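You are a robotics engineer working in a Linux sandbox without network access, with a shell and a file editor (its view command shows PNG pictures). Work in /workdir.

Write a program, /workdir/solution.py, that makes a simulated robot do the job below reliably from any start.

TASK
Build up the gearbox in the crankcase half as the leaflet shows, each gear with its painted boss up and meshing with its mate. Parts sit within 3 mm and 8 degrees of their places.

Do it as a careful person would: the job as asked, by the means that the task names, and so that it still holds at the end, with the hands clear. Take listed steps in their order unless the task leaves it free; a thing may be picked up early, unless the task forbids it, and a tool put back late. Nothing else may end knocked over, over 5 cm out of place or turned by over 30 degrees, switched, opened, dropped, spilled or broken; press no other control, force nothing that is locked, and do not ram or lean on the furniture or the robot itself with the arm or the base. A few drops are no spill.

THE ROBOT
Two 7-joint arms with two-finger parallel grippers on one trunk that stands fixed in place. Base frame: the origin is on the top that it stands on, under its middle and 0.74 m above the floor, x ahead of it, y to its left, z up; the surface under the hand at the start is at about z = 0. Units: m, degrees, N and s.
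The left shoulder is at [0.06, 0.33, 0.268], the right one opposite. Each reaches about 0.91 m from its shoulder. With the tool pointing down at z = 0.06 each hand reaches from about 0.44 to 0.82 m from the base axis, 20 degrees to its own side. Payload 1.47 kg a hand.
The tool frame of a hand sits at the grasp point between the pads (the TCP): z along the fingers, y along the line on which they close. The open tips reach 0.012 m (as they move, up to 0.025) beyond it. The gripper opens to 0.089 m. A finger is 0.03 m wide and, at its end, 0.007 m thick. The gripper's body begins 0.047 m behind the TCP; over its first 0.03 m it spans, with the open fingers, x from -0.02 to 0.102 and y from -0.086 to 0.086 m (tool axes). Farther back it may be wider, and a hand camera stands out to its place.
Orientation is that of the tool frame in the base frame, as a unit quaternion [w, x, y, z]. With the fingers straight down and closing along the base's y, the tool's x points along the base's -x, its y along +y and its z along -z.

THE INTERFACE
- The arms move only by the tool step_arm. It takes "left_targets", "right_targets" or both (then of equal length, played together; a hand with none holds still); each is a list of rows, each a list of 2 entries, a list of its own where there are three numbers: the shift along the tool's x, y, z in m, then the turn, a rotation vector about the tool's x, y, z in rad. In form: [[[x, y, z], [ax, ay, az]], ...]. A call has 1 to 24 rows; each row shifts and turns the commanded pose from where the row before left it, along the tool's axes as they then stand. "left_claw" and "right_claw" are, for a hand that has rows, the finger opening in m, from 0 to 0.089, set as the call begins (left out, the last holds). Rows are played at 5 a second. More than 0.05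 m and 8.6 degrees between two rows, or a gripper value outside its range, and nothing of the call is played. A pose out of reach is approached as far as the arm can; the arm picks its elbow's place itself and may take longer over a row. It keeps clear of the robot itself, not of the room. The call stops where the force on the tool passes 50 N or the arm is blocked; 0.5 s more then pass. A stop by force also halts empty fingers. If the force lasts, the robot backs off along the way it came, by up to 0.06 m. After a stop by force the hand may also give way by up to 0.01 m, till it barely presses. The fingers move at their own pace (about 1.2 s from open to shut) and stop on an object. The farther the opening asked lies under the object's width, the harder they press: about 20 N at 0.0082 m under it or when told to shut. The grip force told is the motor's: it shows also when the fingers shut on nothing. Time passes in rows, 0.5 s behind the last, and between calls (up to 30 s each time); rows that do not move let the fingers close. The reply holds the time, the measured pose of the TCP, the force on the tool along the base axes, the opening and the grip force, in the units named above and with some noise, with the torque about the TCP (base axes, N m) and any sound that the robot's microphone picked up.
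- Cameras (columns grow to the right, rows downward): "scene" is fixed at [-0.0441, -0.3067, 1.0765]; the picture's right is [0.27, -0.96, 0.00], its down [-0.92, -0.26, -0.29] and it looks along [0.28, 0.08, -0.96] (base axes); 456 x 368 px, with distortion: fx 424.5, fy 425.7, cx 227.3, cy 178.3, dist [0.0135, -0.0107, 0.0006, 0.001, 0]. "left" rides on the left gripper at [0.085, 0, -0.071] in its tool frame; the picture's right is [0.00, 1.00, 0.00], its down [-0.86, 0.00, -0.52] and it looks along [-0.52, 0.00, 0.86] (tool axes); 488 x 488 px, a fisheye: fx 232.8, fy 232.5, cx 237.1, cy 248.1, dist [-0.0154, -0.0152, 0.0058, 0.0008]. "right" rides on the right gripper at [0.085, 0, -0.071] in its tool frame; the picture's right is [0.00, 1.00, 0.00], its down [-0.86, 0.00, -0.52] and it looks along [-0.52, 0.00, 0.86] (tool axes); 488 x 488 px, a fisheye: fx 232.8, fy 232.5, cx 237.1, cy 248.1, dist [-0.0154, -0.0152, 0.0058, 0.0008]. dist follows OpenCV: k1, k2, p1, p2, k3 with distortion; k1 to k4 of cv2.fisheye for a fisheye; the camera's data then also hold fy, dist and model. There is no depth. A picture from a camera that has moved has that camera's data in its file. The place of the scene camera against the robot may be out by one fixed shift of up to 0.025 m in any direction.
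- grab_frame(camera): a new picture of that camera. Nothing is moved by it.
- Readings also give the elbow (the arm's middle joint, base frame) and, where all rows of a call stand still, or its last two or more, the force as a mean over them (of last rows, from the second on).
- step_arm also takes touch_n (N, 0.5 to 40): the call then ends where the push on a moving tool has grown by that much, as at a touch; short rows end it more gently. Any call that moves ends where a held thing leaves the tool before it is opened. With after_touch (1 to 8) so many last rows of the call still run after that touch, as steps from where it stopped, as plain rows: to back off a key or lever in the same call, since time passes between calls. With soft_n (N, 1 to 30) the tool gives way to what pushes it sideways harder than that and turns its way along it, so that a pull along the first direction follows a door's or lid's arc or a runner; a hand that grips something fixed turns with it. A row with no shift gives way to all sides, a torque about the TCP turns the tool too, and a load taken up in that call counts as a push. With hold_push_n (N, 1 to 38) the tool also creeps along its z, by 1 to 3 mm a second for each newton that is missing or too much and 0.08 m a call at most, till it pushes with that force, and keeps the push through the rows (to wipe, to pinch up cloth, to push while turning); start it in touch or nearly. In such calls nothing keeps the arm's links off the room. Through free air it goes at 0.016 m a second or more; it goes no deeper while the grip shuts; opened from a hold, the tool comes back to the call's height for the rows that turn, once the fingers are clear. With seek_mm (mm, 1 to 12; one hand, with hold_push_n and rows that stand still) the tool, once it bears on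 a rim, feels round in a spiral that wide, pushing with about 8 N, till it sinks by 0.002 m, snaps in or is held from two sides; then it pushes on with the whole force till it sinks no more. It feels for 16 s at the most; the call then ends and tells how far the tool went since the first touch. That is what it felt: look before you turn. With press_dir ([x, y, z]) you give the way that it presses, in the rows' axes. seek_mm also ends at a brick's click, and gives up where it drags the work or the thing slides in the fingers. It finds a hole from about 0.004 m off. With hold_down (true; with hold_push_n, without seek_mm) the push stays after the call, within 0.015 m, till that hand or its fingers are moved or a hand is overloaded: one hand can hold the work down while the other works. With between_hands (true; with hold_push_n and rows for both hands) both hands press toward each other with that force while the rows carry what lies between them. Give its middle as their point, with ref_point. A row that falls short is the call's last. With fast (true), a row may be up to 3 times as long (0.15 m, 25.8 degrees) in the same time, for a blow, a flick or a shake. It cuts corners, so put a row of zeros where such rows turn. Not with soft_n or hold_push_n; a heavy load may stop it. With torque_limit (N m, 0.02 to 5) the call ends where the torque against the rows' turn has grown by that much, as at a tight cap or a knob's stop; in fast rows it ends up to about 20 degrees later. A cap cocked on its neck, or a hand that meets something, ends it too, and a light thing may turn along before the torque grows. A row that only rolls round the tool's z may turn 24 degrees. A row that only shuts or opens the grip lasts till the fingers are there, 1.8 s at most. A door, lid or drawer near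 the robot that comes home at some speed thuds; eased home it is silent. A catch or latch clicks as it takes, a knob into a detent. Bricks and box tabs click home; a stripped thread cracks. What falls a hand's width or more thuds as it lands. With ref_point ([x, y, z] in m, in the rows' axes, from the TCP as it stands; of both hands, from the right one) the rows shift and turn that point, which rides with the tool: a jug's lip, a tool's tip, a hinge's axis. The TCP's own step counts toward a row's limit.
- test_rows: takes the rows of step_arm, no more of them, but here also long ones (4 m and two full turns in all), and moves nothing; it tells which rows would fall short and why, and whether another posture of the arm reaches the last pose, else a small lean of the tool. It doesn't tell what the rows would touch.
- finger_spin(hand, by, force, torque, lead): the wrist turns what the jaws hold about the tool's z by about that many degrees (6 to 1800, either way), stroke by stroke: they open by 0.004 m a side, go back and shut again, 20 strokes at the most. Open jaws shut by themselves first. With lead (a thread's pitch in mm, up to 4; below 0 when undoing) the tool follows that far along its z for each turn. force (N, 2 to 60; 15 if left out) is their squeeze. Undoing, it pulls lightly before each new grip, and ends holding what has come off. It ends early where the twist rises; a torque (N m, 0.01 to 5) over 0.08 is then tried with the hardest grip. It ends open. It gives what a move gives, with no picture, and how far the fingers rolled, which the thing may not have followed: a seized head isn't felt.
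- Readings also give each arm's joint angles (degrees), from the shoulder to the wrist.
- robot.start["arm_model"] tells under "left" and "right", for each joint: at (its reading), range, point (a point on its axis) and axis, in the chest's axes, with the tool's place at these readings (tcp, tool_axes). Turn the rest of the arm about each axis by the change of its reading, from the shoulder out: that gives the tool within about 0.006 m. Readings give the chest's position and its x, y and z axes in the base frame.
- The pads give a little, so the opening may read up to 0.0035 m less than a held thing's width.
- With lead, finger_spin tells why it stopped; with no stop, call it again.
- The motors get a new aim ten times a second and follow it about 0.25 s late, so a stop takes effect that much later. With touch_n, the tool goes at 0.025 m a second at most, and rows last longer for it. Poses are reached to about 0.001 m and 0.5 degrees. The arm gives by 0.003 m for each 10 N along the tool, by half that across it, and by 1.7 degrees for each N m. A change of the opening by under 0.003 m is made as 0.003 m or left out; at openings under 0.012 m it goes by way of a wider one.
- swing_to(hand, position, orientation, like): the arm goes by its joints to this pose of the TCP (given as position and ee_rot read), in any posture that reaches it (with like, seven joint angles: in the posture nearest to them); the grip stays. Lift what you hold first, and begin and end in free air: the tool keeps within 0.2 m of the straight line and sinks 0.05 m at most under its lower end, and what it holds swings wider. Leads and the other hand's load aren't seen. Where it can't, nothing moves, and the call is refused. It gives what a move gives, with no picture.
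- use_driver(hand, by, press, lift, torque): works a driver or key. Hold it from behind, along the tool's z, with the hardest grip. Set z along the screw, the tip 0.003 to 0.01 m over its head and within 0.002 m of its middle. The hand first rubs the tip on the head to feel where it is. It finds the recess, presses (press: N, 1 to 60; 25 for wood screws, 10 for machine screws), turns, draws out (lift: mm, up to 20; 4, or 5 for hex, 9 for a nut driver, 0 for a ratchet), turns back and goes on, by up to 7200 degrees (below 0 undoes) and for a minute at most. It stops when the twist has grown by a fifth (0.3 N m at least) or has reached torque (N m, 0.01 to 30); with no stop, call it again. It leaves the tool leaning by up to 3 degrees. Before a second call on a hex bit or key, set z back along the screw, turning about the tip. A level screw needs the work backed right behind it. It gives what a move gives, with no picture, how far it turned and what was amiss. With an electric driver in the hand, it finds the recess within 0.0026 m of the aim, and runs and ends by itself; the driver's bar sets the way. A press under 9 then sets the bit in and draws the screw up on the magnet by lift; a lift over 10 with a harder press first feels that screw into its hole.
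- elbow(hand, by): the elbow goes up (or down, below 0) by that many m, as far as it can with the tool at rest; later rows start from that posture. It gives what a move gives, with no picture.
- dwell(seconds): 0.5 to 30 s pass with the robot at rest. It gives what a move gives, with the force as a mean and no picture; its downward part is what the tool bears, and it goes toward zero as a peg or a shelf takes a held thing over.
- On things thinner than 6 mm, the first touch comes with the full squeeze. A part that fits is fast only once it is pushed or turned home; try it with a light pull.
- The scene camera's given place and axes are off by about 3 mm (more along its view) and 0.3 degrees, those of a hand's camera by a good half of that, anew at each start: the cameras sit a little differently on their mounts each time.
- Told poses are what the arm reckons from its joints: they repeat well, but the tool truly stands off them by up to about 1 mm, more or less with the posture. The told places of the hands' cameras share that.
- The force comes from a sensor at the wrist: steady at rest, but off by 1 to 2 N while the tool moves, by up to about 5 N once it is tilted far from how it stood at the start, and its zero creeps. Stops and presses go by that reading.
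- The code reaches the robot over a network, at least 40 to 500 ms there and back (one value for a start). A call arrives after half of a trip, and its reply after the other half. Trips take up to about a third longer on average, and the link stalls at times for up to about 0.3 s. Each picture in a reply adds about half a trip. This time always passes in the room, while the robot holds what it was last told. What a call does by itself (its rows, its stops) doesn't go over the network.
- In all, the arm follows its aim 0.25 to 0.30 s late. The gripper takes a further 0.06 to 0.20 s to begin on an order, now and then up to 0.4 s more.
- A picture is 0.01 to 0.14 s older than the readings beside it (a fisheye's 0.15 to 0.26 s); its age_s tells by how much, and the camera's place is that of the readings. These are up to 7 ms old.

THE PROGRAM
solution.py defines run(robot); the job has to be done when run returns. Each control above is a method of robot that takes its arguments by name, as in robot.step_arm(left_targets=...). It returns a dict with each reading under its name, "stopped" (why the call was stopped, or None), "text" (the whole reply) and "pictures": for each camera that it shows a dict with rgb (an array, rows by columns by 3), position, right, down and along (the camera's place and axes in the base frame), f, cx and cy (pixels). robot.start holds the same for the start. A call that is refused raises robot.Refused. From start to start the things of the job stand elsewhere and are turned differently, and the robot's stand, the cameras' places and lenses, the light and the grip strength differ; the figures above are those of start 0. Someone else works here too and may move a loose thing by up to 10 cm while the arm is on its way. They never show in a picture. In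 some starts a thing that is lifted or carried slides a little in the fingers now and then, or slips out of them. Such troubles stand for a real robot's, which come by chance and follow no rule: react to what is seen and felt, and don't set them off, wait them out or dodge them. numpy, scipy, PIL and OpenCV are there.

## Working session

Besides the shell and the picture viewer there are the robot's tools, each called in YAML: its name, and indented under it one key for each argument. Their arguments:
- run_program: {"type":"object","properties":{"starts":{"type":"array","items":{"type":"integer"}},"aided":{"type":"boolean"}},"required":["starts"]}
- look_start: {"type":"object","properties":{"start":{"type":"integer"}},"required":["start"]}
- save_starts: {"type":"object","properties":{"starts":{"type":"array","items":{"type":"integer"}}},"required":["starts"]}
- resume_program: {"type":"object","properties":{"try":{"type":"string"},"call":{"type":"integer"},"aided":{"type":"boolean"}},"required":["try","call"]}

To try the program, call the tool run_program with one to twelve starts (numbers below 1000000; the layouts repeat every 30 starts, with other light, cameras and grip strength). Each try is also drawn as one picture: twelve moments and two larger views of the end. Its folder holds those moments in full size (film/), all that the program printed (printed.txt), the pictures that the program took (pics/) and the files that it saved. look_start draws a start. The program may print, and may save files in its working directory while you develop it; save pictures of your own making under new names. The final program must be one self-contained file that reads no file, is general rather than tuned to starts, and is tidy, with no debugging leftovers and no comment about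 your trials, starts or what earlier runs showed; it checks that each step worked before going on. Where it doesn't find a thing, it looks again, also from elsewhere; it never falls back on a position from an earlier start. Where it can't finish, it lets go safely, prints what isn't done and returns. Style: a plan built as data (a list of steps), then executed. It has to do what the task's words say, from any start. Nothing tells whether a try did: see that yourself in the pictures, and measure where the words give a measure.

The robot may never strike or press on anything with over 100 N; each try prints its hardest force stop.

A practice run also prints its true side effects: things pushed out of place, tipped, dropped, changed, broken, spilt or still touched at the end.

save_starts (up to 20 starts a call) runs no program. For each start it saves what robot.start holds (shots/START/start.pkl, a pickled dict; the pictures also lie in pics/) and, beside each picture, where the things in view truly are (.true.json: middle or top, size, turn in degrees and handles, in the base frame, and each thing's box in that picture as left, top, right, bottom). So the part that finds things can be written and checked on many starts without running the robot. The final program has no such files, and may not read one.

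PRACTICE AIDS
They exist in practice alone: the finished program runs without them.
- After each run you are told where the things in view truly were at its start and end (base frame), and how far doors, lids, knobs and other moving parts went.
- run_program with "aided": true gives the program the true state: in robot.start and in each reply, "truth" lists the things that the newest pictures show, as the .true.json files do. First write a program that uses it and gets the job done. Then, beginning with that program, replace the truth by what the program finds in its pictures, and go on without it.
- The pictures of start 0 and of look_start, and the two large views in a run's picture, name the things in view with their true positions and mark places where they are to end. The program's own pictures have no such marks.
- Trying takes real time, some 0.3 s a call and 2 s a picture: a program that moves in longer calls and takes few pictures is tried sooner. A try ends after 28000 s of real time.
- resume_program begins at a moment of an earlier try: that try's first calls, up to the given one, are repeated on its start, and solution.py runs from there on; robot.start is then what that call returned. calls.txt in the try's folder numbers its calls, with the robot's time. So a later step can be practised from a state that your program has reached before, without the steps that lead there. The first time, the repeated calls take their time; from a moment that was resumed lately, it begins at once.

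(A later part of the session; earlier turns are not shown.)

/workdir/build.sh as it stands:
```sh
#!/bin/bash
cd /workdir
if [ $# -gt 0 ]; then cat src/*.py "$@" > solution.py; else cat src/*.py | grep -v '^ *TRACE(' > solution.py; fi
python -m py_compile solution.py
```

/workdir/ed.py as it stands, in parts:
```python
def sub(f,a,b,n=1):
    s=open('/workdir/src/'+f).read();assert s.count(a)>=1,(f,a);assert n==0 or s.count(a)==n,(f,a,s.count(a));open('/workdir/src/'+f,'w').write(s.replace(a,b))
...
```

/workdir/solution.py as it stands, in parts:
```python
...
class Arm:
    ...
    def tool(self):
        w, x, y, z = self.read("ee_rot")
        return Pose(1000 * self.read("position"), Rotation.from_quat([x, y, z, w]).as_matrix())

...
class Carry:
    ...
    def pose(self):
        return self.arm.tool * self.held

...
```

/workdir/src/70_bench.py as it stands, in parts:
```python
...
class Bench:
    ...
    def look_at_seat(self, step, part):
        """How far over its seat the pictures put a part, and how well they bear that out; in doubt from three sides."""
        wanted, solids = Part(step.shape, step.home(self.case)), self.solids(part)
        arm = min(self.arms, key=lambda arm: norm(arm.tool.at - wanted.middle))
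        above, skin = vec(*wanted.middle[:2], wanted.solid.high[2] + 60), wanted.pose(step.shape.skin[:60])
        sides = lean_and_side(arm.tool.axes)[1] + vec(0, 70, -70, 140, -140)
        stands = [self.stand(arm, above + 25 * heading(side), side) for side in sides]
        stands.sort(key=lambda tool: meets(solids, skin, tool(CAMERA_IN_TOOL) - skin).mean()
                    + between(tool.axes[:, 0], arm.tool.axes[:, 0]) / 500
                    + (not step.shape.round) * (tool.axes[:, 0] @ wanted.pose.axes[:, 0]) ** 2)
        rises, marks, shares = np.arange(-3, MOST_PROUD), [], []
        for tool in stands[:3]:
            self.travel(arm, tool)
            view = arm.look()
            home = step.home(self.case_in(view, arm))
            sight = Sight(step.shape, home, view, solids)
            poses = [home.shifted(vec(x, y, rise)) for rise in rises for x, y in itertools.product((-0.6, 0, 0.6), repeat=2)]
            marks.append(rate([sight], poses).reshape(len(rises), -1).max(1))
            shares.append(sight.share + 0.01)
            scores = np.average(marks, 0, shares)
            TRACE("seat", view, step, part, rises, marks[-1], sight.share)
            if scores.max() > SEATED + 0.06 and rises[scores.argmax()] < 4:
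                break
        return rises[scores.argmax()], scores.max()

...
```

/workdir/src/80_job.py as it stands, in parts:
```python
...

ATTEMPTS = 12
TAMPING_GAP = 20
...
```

```bash
cd /workdir && cat src/10_view.py src/20_fit.py src/25_case.py src/32_room.py
```

```text
# ---------------------------------------------------------------- cameras

CAMERA_IN_TOOL = vec(85, 0, -70.5)

# Each tint covers a stretch of the plane of log(red / green) and log(blue / green). The last two are background.
GREY, RED, YELLOW, BLUE, ORANGE, BACKGROUND = range(6)
TINT_STRETCHES = np.array([((0, 0.06), (0.05, -0.05)), ((0.42, -0.03), (1.2, -0.1)), ((0.1, -0.46), (0.2, -1.5)),
                           ((-0.07, 0.28), (-0.6, 0.75)), ((0.26, -0.12), (0.55, -0.42)),
                           ((0.17, -0.24), (0.26, -0.32)), ((-0.16, -0.11), (-0.35, -0.2))], np.float32)
TINT_WIDTHS = np.float32([0.08, 0.06, 0.06, 0.06, 0.04, 0.035, 0.035])
CHROMA_SCALE, GRAIN_SCALE = 80, 1000
# How much each tint seen (columns) speaks for the one expected (rows). Bare steel may mirror wood or brass.
# The last row is for steel in front of other metal, where only paint tells anything.
UNTOLD, UNPAINTED = 0.6, 6
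TINT_SUPPORT = np.float32([(1, -1, -0.4, -1, 0.2, 0.2), (0, 1, -1, -1, 0.5, 0), (0, -1, 1, -1, 0, 0.1),
                           (0, -1, -1, 1, -1, 0), (0, 0.5, -0.5, -1, 1, 0.1), (0, 0, 0, 0, 0.2, 1),
                           (UNTOLD, -0.3, UNTOLD, -0.3, UNTOLD, UNTOLD)])


def tint_table():
    """How likely each tint is, all over that plane."""
    chroma = (np.moveaxis(np.indices((256, 256), np.float32), 0, -1) - 127.5) / CHROMA_SCALE
    likeness = []
    for (first, last), width in zip(TINT_STRETCHES, TINT_WIDTHS):
        share = np.clip((chroma - first) @ (last - first) / norm(last - first) ** 2, 0, 1)
        likeness.append((1 + (norm(chroma - first - share[..., None] * (last - first)) / width) ** 2) ** -2)
    return np.dstack([*likeness[:BACKGROUND], sum(likeness[BACKGROUND:])]) / sum(likeness)[..., None]


TINT_TABLE = tint_table()


@dataclass(eq=False)
class View:
    """A picture of a hand's fisheye camera, with the hand's pose and opening.

    It is corrected for the camera's mount (shift and turn in its own axes, shift in the base's) and for its colour cast.
    Where it is compared with a former view, only its fresh pixels count.
    """
    picture: dict
    tool: Pose
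    gap: float
    mount: np.ndarray
    white: np.ndarray
    fresh: np.ndarray = None

    def __post_init__(self):
        picture = self.picture
        axes = np.array([picture["right"], picture["down"], picture["along"]], float).T
        self.told = Pose(1000 * np.array(picture["position"], float), Rotation.from_matrix(axes).as_matrix())
        self.pose = (self.told * Pose(self.mount[:3], turn(self.mount[3:6]))).shifted(self.mount[6:])
        self.focal = vec(picture["f"], picture["fy"])
        self.centre = vec(picture["cx"], picture["cy"])
        self.lens = [float(k) for k in picture["dist"]]

    @cached_property
    def smooth(self):
        return cv2.GaussianBlur(np.float32(self.picture["rgb"])[..., :3] / np.float32(self.white), (0, 0), 0.6)

    @cached_property
    def free(self):
        """Where the picture shows the room rather than the lens' rim or the hand itself."""
        free = np.zeros(np.shape(self.picture["rgb"])[:2], np.uint8)
        cv2.circle(free, tuple(self.centre.astype(int).tolist()), int(1.07 * self.focal[0]), 1, -1)
        for low, high in hand_boxes(self.gap)[:-CAMERA_BOXES]:
            corners = self.tool(corners_of(low, high))
            cv2.fillConvexPoly(free, cv2.convexHull(self.project(corners).astype(np.int32)), 0)
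        return cv2.erode(free, np.ones((3, 3), np.uint8), borderValue=0) > 0

    @cached_property
    def chroma(self):
        logs = np.log(self.smooth + 4)
        return np.uint8(np.clip(128 + CHROMA_SCALE * (logs[..., ::2] - logs[..., 1:2]), 0, 255))

    def tints(self, cells):
        """How likely some pixels are to be of each tint."""
        tints, plain = TINT_TABLE[tuple(np.moveaxis(self.chroma[cells], -1, 0))], np.arange(BACKGROUND + 1) == BACKGROUND
        return tints if self.fresh is None else plain + self.fresh[cells][..., None] * (tints - plain)

    @cached_property
    def grain(self):
        """For each pixel, the doubled angle across its edge, as a vector that is the longer the clearer the edge."""
        down, right = np.gradient(np.sqrt(self.smooth), axis=(0, 1))
        doubled = np.stack([(right ** 2 - down ** 2).mean(2), (2 * right * down).mean(2)], -1)
        energy = (right ** 2 + down ** 2).mean(2)
        usual = 0.6 * energy + 0.4 * cv2.dilate(energy, np.ones((5, 5), np.uint8)) + 0.02
        weight = 1 if self.fresh is None else cv2.dilate(self.fresh, np.ones((3, 3), np.uint8))
        return np.int16(GRAIN_SCALE * doubled * (weight / usual)[..., None])

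    @cached_property
    def broad_grain(self):
        return np.int16(1.4 * cv2.GaussianBlur(self.grain, (0, 0), 2))

    def cells(self, pixels):
        """The rows and columns of the nearest pixels."""
        whole = np.clip(pixels + 0.5, 0, len(self.free) - 1).astype(np.intp)
        return whole[..., 1], whole[..., 0]

    def shows(self, pixels):
        return self.free[self.cells(pixels)]

    def against(self, former, level):
        """This view with all that it has in common with a former one, from about the same place, as background."""
        rays = self.rays()
        ground = self.pose.at + rays * (level - self.pose.at[2]) / np.minimum(rays[..., 2:], -0.1)
        ratio = np.log((replace(self).smooth + 12) / (sample(replace(former).smooth, former.project(ground)) + 12))
        ratio -= cv2.GaussianBlur(np.clip(ratio, -0.1, 0.1), (0, 0), 20)
        change = cv2.morphologyEx(cv2.GaussianBlur(norm(ratio), (0, 0), 1), cv2.MORPH_CLOSE, np.ones((5, 5), np.uint8))
        return replace(self, fresh=np.clip((change - 0.1) / 0.15, 0, 1))

    def rays(self):
        """The direction in which each pixel looks."""
        flat = (np.moveaxis(np.indices(self.free.shape)[::-1], 0, -1) - self.centre) / self.focal
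        angle = norm(flat)[..., None]
        angle = angle / self.stretch(angle / self.stretch(angle))
        return np.dstack([unit(flat) * np.sin(angle), np.cos(angle)]) @ self.pose.axes.T

    def stretch(self, angle):
        square = angle * angle
        k1, k2, k3, k4 = self.lens
        return 1 + square * (k1 + square * (k2 + square * (k3 + square * k4)))

    def project(self, points):
        local = self.pose.local(points)
        off_axis = np.hypot(local[..., 0], local[..., 1]) + 1e-9
        angle = np.minimum(np.arctan2(off_axis, local[..., 2]), 1.5)
        return self.centre + self.focal * local[..., :2] * (angle * self.stretch(angle) / off_axis)[..., None]


# ---------------------------------------------------------------- fitting edges

@dataclass(eq=False)
class Edges:
    """Points on edges, with the edges' directions. Polarity is 1 where the left side is the brighter, 0 if unknown."""
    points: np.ndarray
    tangents: np.ndarray
    polarity: np.ndarray

    def placed(self, pose):
        return Edges(pose(self.points), self.tangents @ pose.axes.T, self.polarity)

    def only(self, kept):
        return Edges(self.points[kept], self.tangents[kept], self.polarity[kept])


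def joined(pieces):
    return Edges(*(np.concatenate([getattr(piece, name) for piece in pieces])
                   for name in ("points", "tangents", "polarity")))


def arc(centre, radius, polarity=0, first=0, last=360, pitch=2.0):
    count = max(6, int(np.radians(last - first) * radius / pitch))
    angles = np.radians(first + (last - first) * (np.arange(count) + 0.5) / count)
    outward = np.stack([np.cos(angles), np.sin(angles), 0 * angles], 1)
    return Edges(centre + radius * outward, np.cross(UP, outward), np.full(count, polarity))


def line(a, b, polarity=0, pitch=2.0):
    count = max(1, int(norm(b - a) / pitch))
    share = (np.arange(count)[:, None] + 0.5) / count
    return Edges(a + share * (b - a), np.tile(unit(b - a), (count, 1)), np.full(count, polarity))


def polygon(corners, polarity=0, pitch=2.0):
    return joined([line(a, b, polarity, pitch) for a, b in zip(corners, np.roll(corners, -1, 0))])


def sample(image, pixels):
    """An image's values at an array of pixel places of any shape."""
    flat = pixels.reshape(-1, 2).astype(np.float32)
    padded = np.zeros((len(flat) // 512 + 1, 512, 2), np.float32)
    padded.reshape(-1, 2)[:len(flat)] = flat
    values = cv2.remap(image, padded, None, cv2.INTER_LINEAR)
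    return values.reshape(-1, *image.shape[2:])[:len(flat)].reshape(pixels.shape[:-1] + image.shape[2:])


def seek_edges(view, edges, reach):
    """Seeks each edge in the picture, within a reach in pixels.

    Gives how far off it is found, how fast a shift of its point would make up for that, and how clear it is.
    """
    pixels = view.project(edges.points)
    along = unit(view.project(edges.points + 0.1 * edges.tangents) - pixels)
    across = np.stack([along[:, 1], -along[:, 0]], 1)
    steps = np.arange(-reach - 0.75, reach + 0.76, 0.25)
    track = pixels[:, None] + steps[:, None] * across[:, None]
    profile = sum(sample(view.smooth, track + side * along[:, None]) for side in (-1, 0, 1)) / 3
    rise, steps = profile[:, 4:] - profile[:, :-4], steps[2:-2]
    polarity = edges.polarity[:, None]
    strength = np.where(polarity == 0, norm(rise) / np.sqrt(3), np.maximum(rise.mean(2) * polarity, 0))
    before, here, after = strength[:, :-2], strength[:, 1:-1], strength[:, 2:]
    merit = np.sqrt(here) * ((here >= before) & (here > after)) * np.exp(-0.5 * (steps[1:-1] / reach) ** 2)
    best = np.arange(len(pixels)), merit.argmax(1)
    before, here, after = before[best], here[best], after[best]
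    offset = steps[1:-1][best[1]] + 0.25 * np.clip(0.5 * (before - after) / (before - 2 * here + after - 1e-9), -1, 1)
    clearness = np.clip((here - 2) / 8, 0, 1) * (merit[best] > 0) * view.shows(pixels)
    slope = np.stack([((view.project(edges.points + 0.1 * axis) - pixels) * across).sum(1) for axis in np.eye(3)], 1)
    return offset, 10 * slope, clearness


def robust_step(slopes, offsets, weights, reach, stiffness, strain):
    """The change of the unknowns that best makes up the offsets, against springs that are strained already."""
    step = np.zeros(slopes.shape[1])
    for softness in (2, 1, 1, 1):
        weighted = slopes.T * (weights / (1 + (4 * (offsets - slopes @ step) / (reach * softness)) ** 2))
        step = np.linalg.solve(weighted @ slopes + stiffness, weighted @ offsets - stiffness @ strain)
    return step


def rigid_slopes(slope, points, about):
    """Slopes by a body's shift and by its turn about a point."""
    return np.hstack([slope, np.radians(np.cross(points - about, slope))])


# ---------------------------------------------------------------- the crankcase half
# Its frame stands on the bench's surface under the main shaft's seat; the lay shaft's seat lies toward -y.

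MAIN_SEAT, LAY_SEAT = vec(0, 0, 56), vec(0, -42, 56)
DRUM_BOSS, KICK_BOSS = vec(60, -18.2, 56), vec(-12, -100.2, 56)
NEAR_LUG, FAR_LUG = vec(-74.4, -108.5, 58), vec(74.2, 87.6, 58)
SLOT = vec(-56, -7, 50)
CRANK_BOSS = vec(-4, 76, 48)
BOLT_LUGS = [vec(x, y, 58) for x, y in ((91.5, 27.35), (93.5, -66.6), (36.5, -129.1), (-58.1, -121.7),
                                        (-85.5, -3.5), (-64.5, 109.4), (11.6, 132.3))]
RIM = np.array([(100, -22), (98, -50), (91, -72), (62, -106), (30, -131), (0, -136), (-30, -133), (-58, -120),
                (-73, -90), (-80, -50), (-83, 0), (-81, 60), (-75, 90), (-62, 110), (-30, 124), (10, 130), (38, 126),
                (56, 113), (66, 88), (68, 62), (75, 42), (89, 26), (97, 5)], float)
RIM_TOP, WALL, CASE_FLOOR, RIB_TOP = 58, 6, 36, 44
RIBS = np.array([((19, -58, 0), (67, -92, 0)), ((-24, -59, 0), (-73, -72, 0)), ((30, 77, 0), (62, 75, 0)),
                 ((-40, 79, 0), (-72, 76, 0)), ((-1, 25, 0), (-4, 42, 0)), ((-8, -114, 0), (-2, -132, 0))], float)
CASE_POSTS = ([(MAIN_SEAT, 25), (LAY_SEAT, 25), (DRUM_BOSS, 14), (KICK_BOSS, 14), (CRANK_BOSS, 34),
               (NEAR_LUG, 10.6), (FAR_LUG, 10.6)] + [(lug, 7) for lug in BOLT_LUGS])

# As (x, x, y, y, top): the board that the case is fixed on, with the shafts' rack, the washers' rail and the holders
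# of the strainer and of the dowels; then the case's stand, the web between its seats and the strainer's pocket.
WOODEN_BLOCKS = [(-180.5, 129, -412, 387, 12), (74, 110.5, 162.5, 363, 35), (-75, -67, 165, 280, 20),
                 (-136, -114, -256, -198, 22), (-138, -114, -367, -287, 20)]
CASE_BLOCKS = [(-75, 75, -134, 111, 20), (-25, 25, -42, 0, 56), (-63, -49, -34, 20, 50)]


RIM_MAP = np.float32([outline_distance(row, RIM) for row in np.dstack(np.meshgrid(range(-250, 250), range(-250, 250)))])


def rim_distance(points):
    return sample(RIM_MAP, np.clip(points[..., :2] + 250, 0, 499))


def tub_distance(points):
    flat = np.stack([rim_distance(points), points[..., 2]], -1)
    return np.minimum(box_distance(flat, vec(-WALL, 0), vec(0, RIM_TOP)),
                      box_distance(flat, vec(-999, 0), vec(0, CASE_FLOOR)))


def rectangle(centre, half_x, half_y):
    return centre + np.array([(1, 1, 0), (-1, 1, 0), (-1, -1, 0), (1, -1, 0)]) * (half_x, half_y, 0)


def case_edges():
    """The edges of the machined faces, which are brighter than what lies round them."""
    pieces = [arc(MAIN_SEAT, 25, 1, 0, 180), arc(LAY_SEAT, 25, 1, 180, 360),
              line(LAY_SEAT + 25 * EAST, MAIN_SEAT + 25 * EAST, 1),
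              line(MAIN_SEAT - 25 * EAST, LAY_SEAT - 25 * EAST, 1),
              polygon(rectangle(SLOT, 7.1, 27.1), 1), polygon(rectangle(SLOT, 2.7, 22.3), -1),
              arc(CRANK_BOSS, 34, 1)]
    for seat in MAIN_SEAT, LAY_SEAT:
        pieces += [arc(seat, 17.7, -1), arc(seat - 6 * UP, 7.5, -1)]
    for boss, bore in (DRUM_BOSS, 6.4), (KICK_BOSS, 7.4):
        pieces += [arc(boss, 14, 1), arc(boss, bore, -1)]
    for lug, radius, bore in [(NEAR_LUG, 10.6, 5.3), (FAR_LUG, 10.6, 5.3)] + [(lug, 7, 2.4) for lug in BOLT_LUGS]:
        outward = azimuth(lug * (2, 1, 0))
        pieces += [arc(lug, radius, 1, outward - 80, outward + 80), arc(lug, bore, -1)]
    return joined(pieces)


CASE_EDGES = case_edges()


def spot_case(views):
    """Tries the case's edges at every place and turn in front of the robot, on level copies of the pictures."""
    pitch, half = 2.0, 75
    grid = np.stack(np.meshgrid(np.arange(0, 700, pitch), np.arange(-650, 650, pitch), [57.0], indexing="ij"), -1)[:, :, 0]
    slope = 0
    for view in views:
        pixels = view.project(grid)
        level = cv2.GaussianBlur(sample(view.smooth.mean(2), pixels), (0, 0), 1)
        rise = np.stack(np.gradient(level), -1)
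        slope = slope + rise / (norm(rise)[..., None] + 3) * view.shows(pixels)[..., None]
    slope = cv2.GaussianBlur(slope.astype(np.float32), (0, 0), 0.7)
    found = []
    for angle in range(0, 360, 2):
        edges = CASE_EDGES.placed(Pose(np.zeros(3), turn(UP, angle)))
        pattern = np.zeros((2 * half + 1, 2 * half + 1, 2), np.float32)
        cells = tuple(np.round(edges.points[:, :2] / pitch + half).astype(int).T)
        pattern[cells] = np.cross(UP, edges.tangents)[:, :2] * edges.polarity[:, None]
        match = cv2.matchTemplate(slope, pattern, cv2.TM_CCORR)
        row, column = np.unravel_index(match.argmax(), match.shape)
        found.append((match.max() / len(edges.points), angle, row + half, column + half))
    score, angle, row, column = max(found)
    return Pose(grid[row, column] * (1, 1, 0), turn(UP, angle)), score


def fit_case(case, views, mount, mount_spread, reaches=(5, 3, 2, 1.5, 1.5)):
    """Fits the case's pose and a camera's mount to pictures. Also gives the share of the edges that agree."""
    stiffness = np.diag(np.concatenate([vec(20, 20, 0.01, 0.001, 0.001, 20), np.repeat(mount_spread, 3)]) ** -2)
    given, mount = mount, mount.copy()
    for reach in reaches:
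        edges, rows = CASE_EDGES.placed(case), []
        for view in views:
            view = replace(view, mount=mount)
            offset, slope, clearness = seek_edges(view, edges, reach)
            by_camera = -rigid_slopes(slope, edges.points, view.pose.at).reshape(-1, 3) @ view.pose.axes
            rows.append((np.hstack([rigid_slopes(slope, edges.points, case.at), by_camera.reshape(-1, 6)]),
                         offset, clearness))
        slopes, offsets, weights = map(np.concatenate, zip(*rows))
        step = robust_step(slopes, offsets, weights, reach, stiffness, np.concatenate([np.zeros(6), (mount - given)[:6]]))
        case = Pose(case.at + step[:3] * (1, 1, 0), turn(UP, step[5]) @ case.axes)
        mount[:6] += step[6:]
    return case, mount, np.mean(weights * (abs(offsets) < 0.6))


def white_of(case, views):
    """A camera's colour cast, from the case's bare faces."""
    faces = case(joined([arc(MAIN_SEAT, 21.5, 0, 0, 180), arc(LAY_SEAT, 21.5, 0, 180, 360),
                         arc(DRUM_BOSS, 10), arc(KICK_BOSS, 10.5)]).points)
    colour = np.median(np.concatenate([sample(view.smooth, view.project(faces)) for view in views]), 0)
    return colour / colour.mean()


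# ---------------------------------------------------------------- what stands in the way

MARGIN = 10.0
LEAFLET_SLANT, LEAFLET_TOP, CLUTTER_TOP = 61.5, 275, 90


class Solid:
    """A thing in the room: its frame, the box round it in that frame, and a finer distance if it has one.

    The plain ones are those of the background's tint.
    """

    def __init__(self, pose, low, high, distance=None, plain=False):
        self.pose, self.plain = pose, plain
        self.distance = distance or (lambda points: box_distance(points, low, high))
        corners = pose(corners_of(low, high))
        self.low, self.high = corners.min(0), corners.max(0)

    def as_plain(self):
        solid = copy.copy(self)
        solid.plain = True
        return solid

    def grown(self, by):
        solid = copy.copy(self)
        solid.low, solid.high, solid.distance = self.low - by, self.high + by, lambda points: self.distance(points) - by
        return solid


def prism(flat_distance, top):
    """The distance from an upright body, given the one from its ground plan."""
    return lambda points: box_distance(np.stack([flat_distance(points), points[:, 2]], 1), vec(-999, 0), vec(0, top))


def post(at, radius, top):
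    return Solid(Pose(at * (1, 1, 0)), vec(-radius, -radius, 0), vec(radius, radius, top),
                 prism(lambda points: norm(points[:, :2]) - radius, top))


def fixed_solids(case):
    """The bench, the board with its racks, and the case's floor, wall, bosses and ribs."""
    solids = [Solid(Pose(np.zeros(3)), vec(-2000, -2000, -500), vec(2000, 2000, 0), plain=True)]
    solids += [Solid(case, vec(x0, y0, 0), vec(x1, y1, top), plain=True) for x0, x1, y0, y1, top in WOODEN_BLOCKS]
    solids += [Solid(case, vec(x0, y0, 0), vec(x1, y1, top)) for x0, x1, y0, y1, top in CASE_BLOCKS]
    solids += [post(case(at), radius, at[2]) for at, radius in CASE_POSTS]
    solids += [Solid(case * Pose(a, turn(UP, azimuth(b - a))), vec(0, -1.5, 0), vec(norm(b - a), 1.5, RIB_TOP)) for a, b in RIBS]
    return solids + [Solid(case, vec(-90, -140, 0), vec(105, 135, RIM_TOP), tub_distance)]


def robot_solids(shoulders):
    """The trunk with its foot and its bracket, and each arm's column with its flange."""
    origin = np.zeros(3)
    return ([post(origin, 22, 1100), post(origin, 51, 85), Solid(Pose(origin), vec(-130, -29, 0), vec(68, 29, 105))]
            + [post(at, *size) for at in shoulders for size in ((68, 15), (56, 330))])


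def hand_solid(tool, opening):
    boxes = np.array([*hand_boxes(opening), WRIST_BOX])
    return Solid(tool, boxes[:, 0].min(0), boxes[:, 1].max(0),
                 lambda points: box_distance(points[:, None], boxes[:, 0], boxes[:, 1]).min(1))


def large_thing(case, footprint):
    """What stands on a footprint: behind the case the leaflet, which leans back; elsewhere a bin or the like."""
    points = case.local(footprint)[:, :2]
    rows = np.round(points[:, 1] / 10)
    if points[:, 0].min() > 100 and np.ptp(points[:, 1]) > 300:
        front = np.array([min(points[rows == row], key=lambda point: point[0]) for row in np.unique(rows)[3:-3]])
        skew, foot = np.polyfit(front[:, 1], front[:, 0], 1)
        frame = case * Pose(vec(foot - 2, 0, 0), turn(UP, -np.degrees(np.arctan(skew))))
        across = frame.local(footprint)
        across = across[across[:, 0] < 40, 1]
        low, high = vec(0, across.min() - 3, 0), vec(300, across.max() + 3, LEAFLET_TOP)
        face = turn(NORTH, -LEAFLET_SLANT) @ UP
        return Solid(frame, low, high, lambda local: np.maximum(box_distance(local, low, high), local @ face))
    outline = cv2.boxPoints(cv2.minAreaRect(points.astype(np.float32))).astype(float)[::-1]
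    return Solid(case, np.append(outline.min(0) - 12, 0), np.append(outline.max(0) + 12, CLUTTER_TOP),
                 prism(lambda local: outline_distance(local, outline) - np.minimum(local[:, 2] / 5, 12), CLUTTER_TOP))


def gaps_to(solids, points, margin=MARGIN):
    """How far each set of points stays from each of the solids that are near: sets by solids."""
    columns = np.ascontiguousarray(points.reshape(-1, 3).T)
    low, high = columns.min(1, initial=np.inf) - margin, columns.max(1, initial=-np.inf) + margin
    near = [solid for solid in solids if (solid.low < high).all() and (solid.high > low).all()]
    gaps = np.full((len(near) + 1, len(points)), margin, float)
    for solid, row in zip(near, gaps):
        close = np.flatnonzero(columns[2] < solid.high[2] + margin)
        for values, least, most in zip(columns, solid.low - margin, solid.high + margin):
            close = close[(values[close] > least) & (values[close] < most)]
        np.minimum.at(row, close // points.shape[1], solid.distance(solid.pose.local(columns.T[close])))
    return gaps.T


def gaps_along(solids, points, poses, margin=MARGIN):
    return gaps_to(solids, np.array([pose(points) for pose in poses], np.float32), margin)


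def meets(solids, points, directions, length=150):
    """Which rays run into a solid."""
    rays = points[:, None] + np.arange(2, length, 3.5)[:, None] * unit(directions)[:, None]
    return gaps_to(solids, rays, 0).min(1) < -0.5


def crowding(gaps):
    """A cost that grows as the gaps close, and rules a pose out where one of them is all but shut."""
    return np.where(gaps.min(-1) < 0.7, np.inf, (3 * (1 - gaps / MARGIN) ** 3).sum(-1))
```

```bash
cd /workdir && python - <<'E'
from ed import *
sub('70_bench.py',"+ (not step.shape.round) * (tool.axes[:, 0] @ wanted.pose.axes[:, 0]) ** 2)","+ 0.4 * (not step.shape.round) * (tool.axes[:, 0] @ wanted.pose.axes[:, 0]) ** 2)")
sub('80_job.py',"ATTEMPTS = 12","ATTEMPTS = 16")
E
cat ed.py; ./build.sh x_trace.py; grep -n "ATTEMPTS =\|0.4 \* (not" solution.py
```

```text
def sub(f,a,b,n=1):
    s=open('/workdir/src/'+f).read();assert s.count(a)>=1,(f,a);assert n==0 or s.count(a)==n,(f,a,s.count(a));open('/workdir/src/'+f,'w').write(s.replace(a,b))
def span(f,a,b,new):
    s=open('/workdir/src/'+f).read();i=s.index(a);j=s.index(b,i+1) if b else len(s);open('/workdir/src/'+f,'w').write(s[:i]+new+s[j:])
1808:                    + 0.4 * (not step.shape.round) * (tool.axes[:, 0] @ wanted.pose.axes[:, 0]) ** 2)
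1933:ATTEMPTS = 16
```

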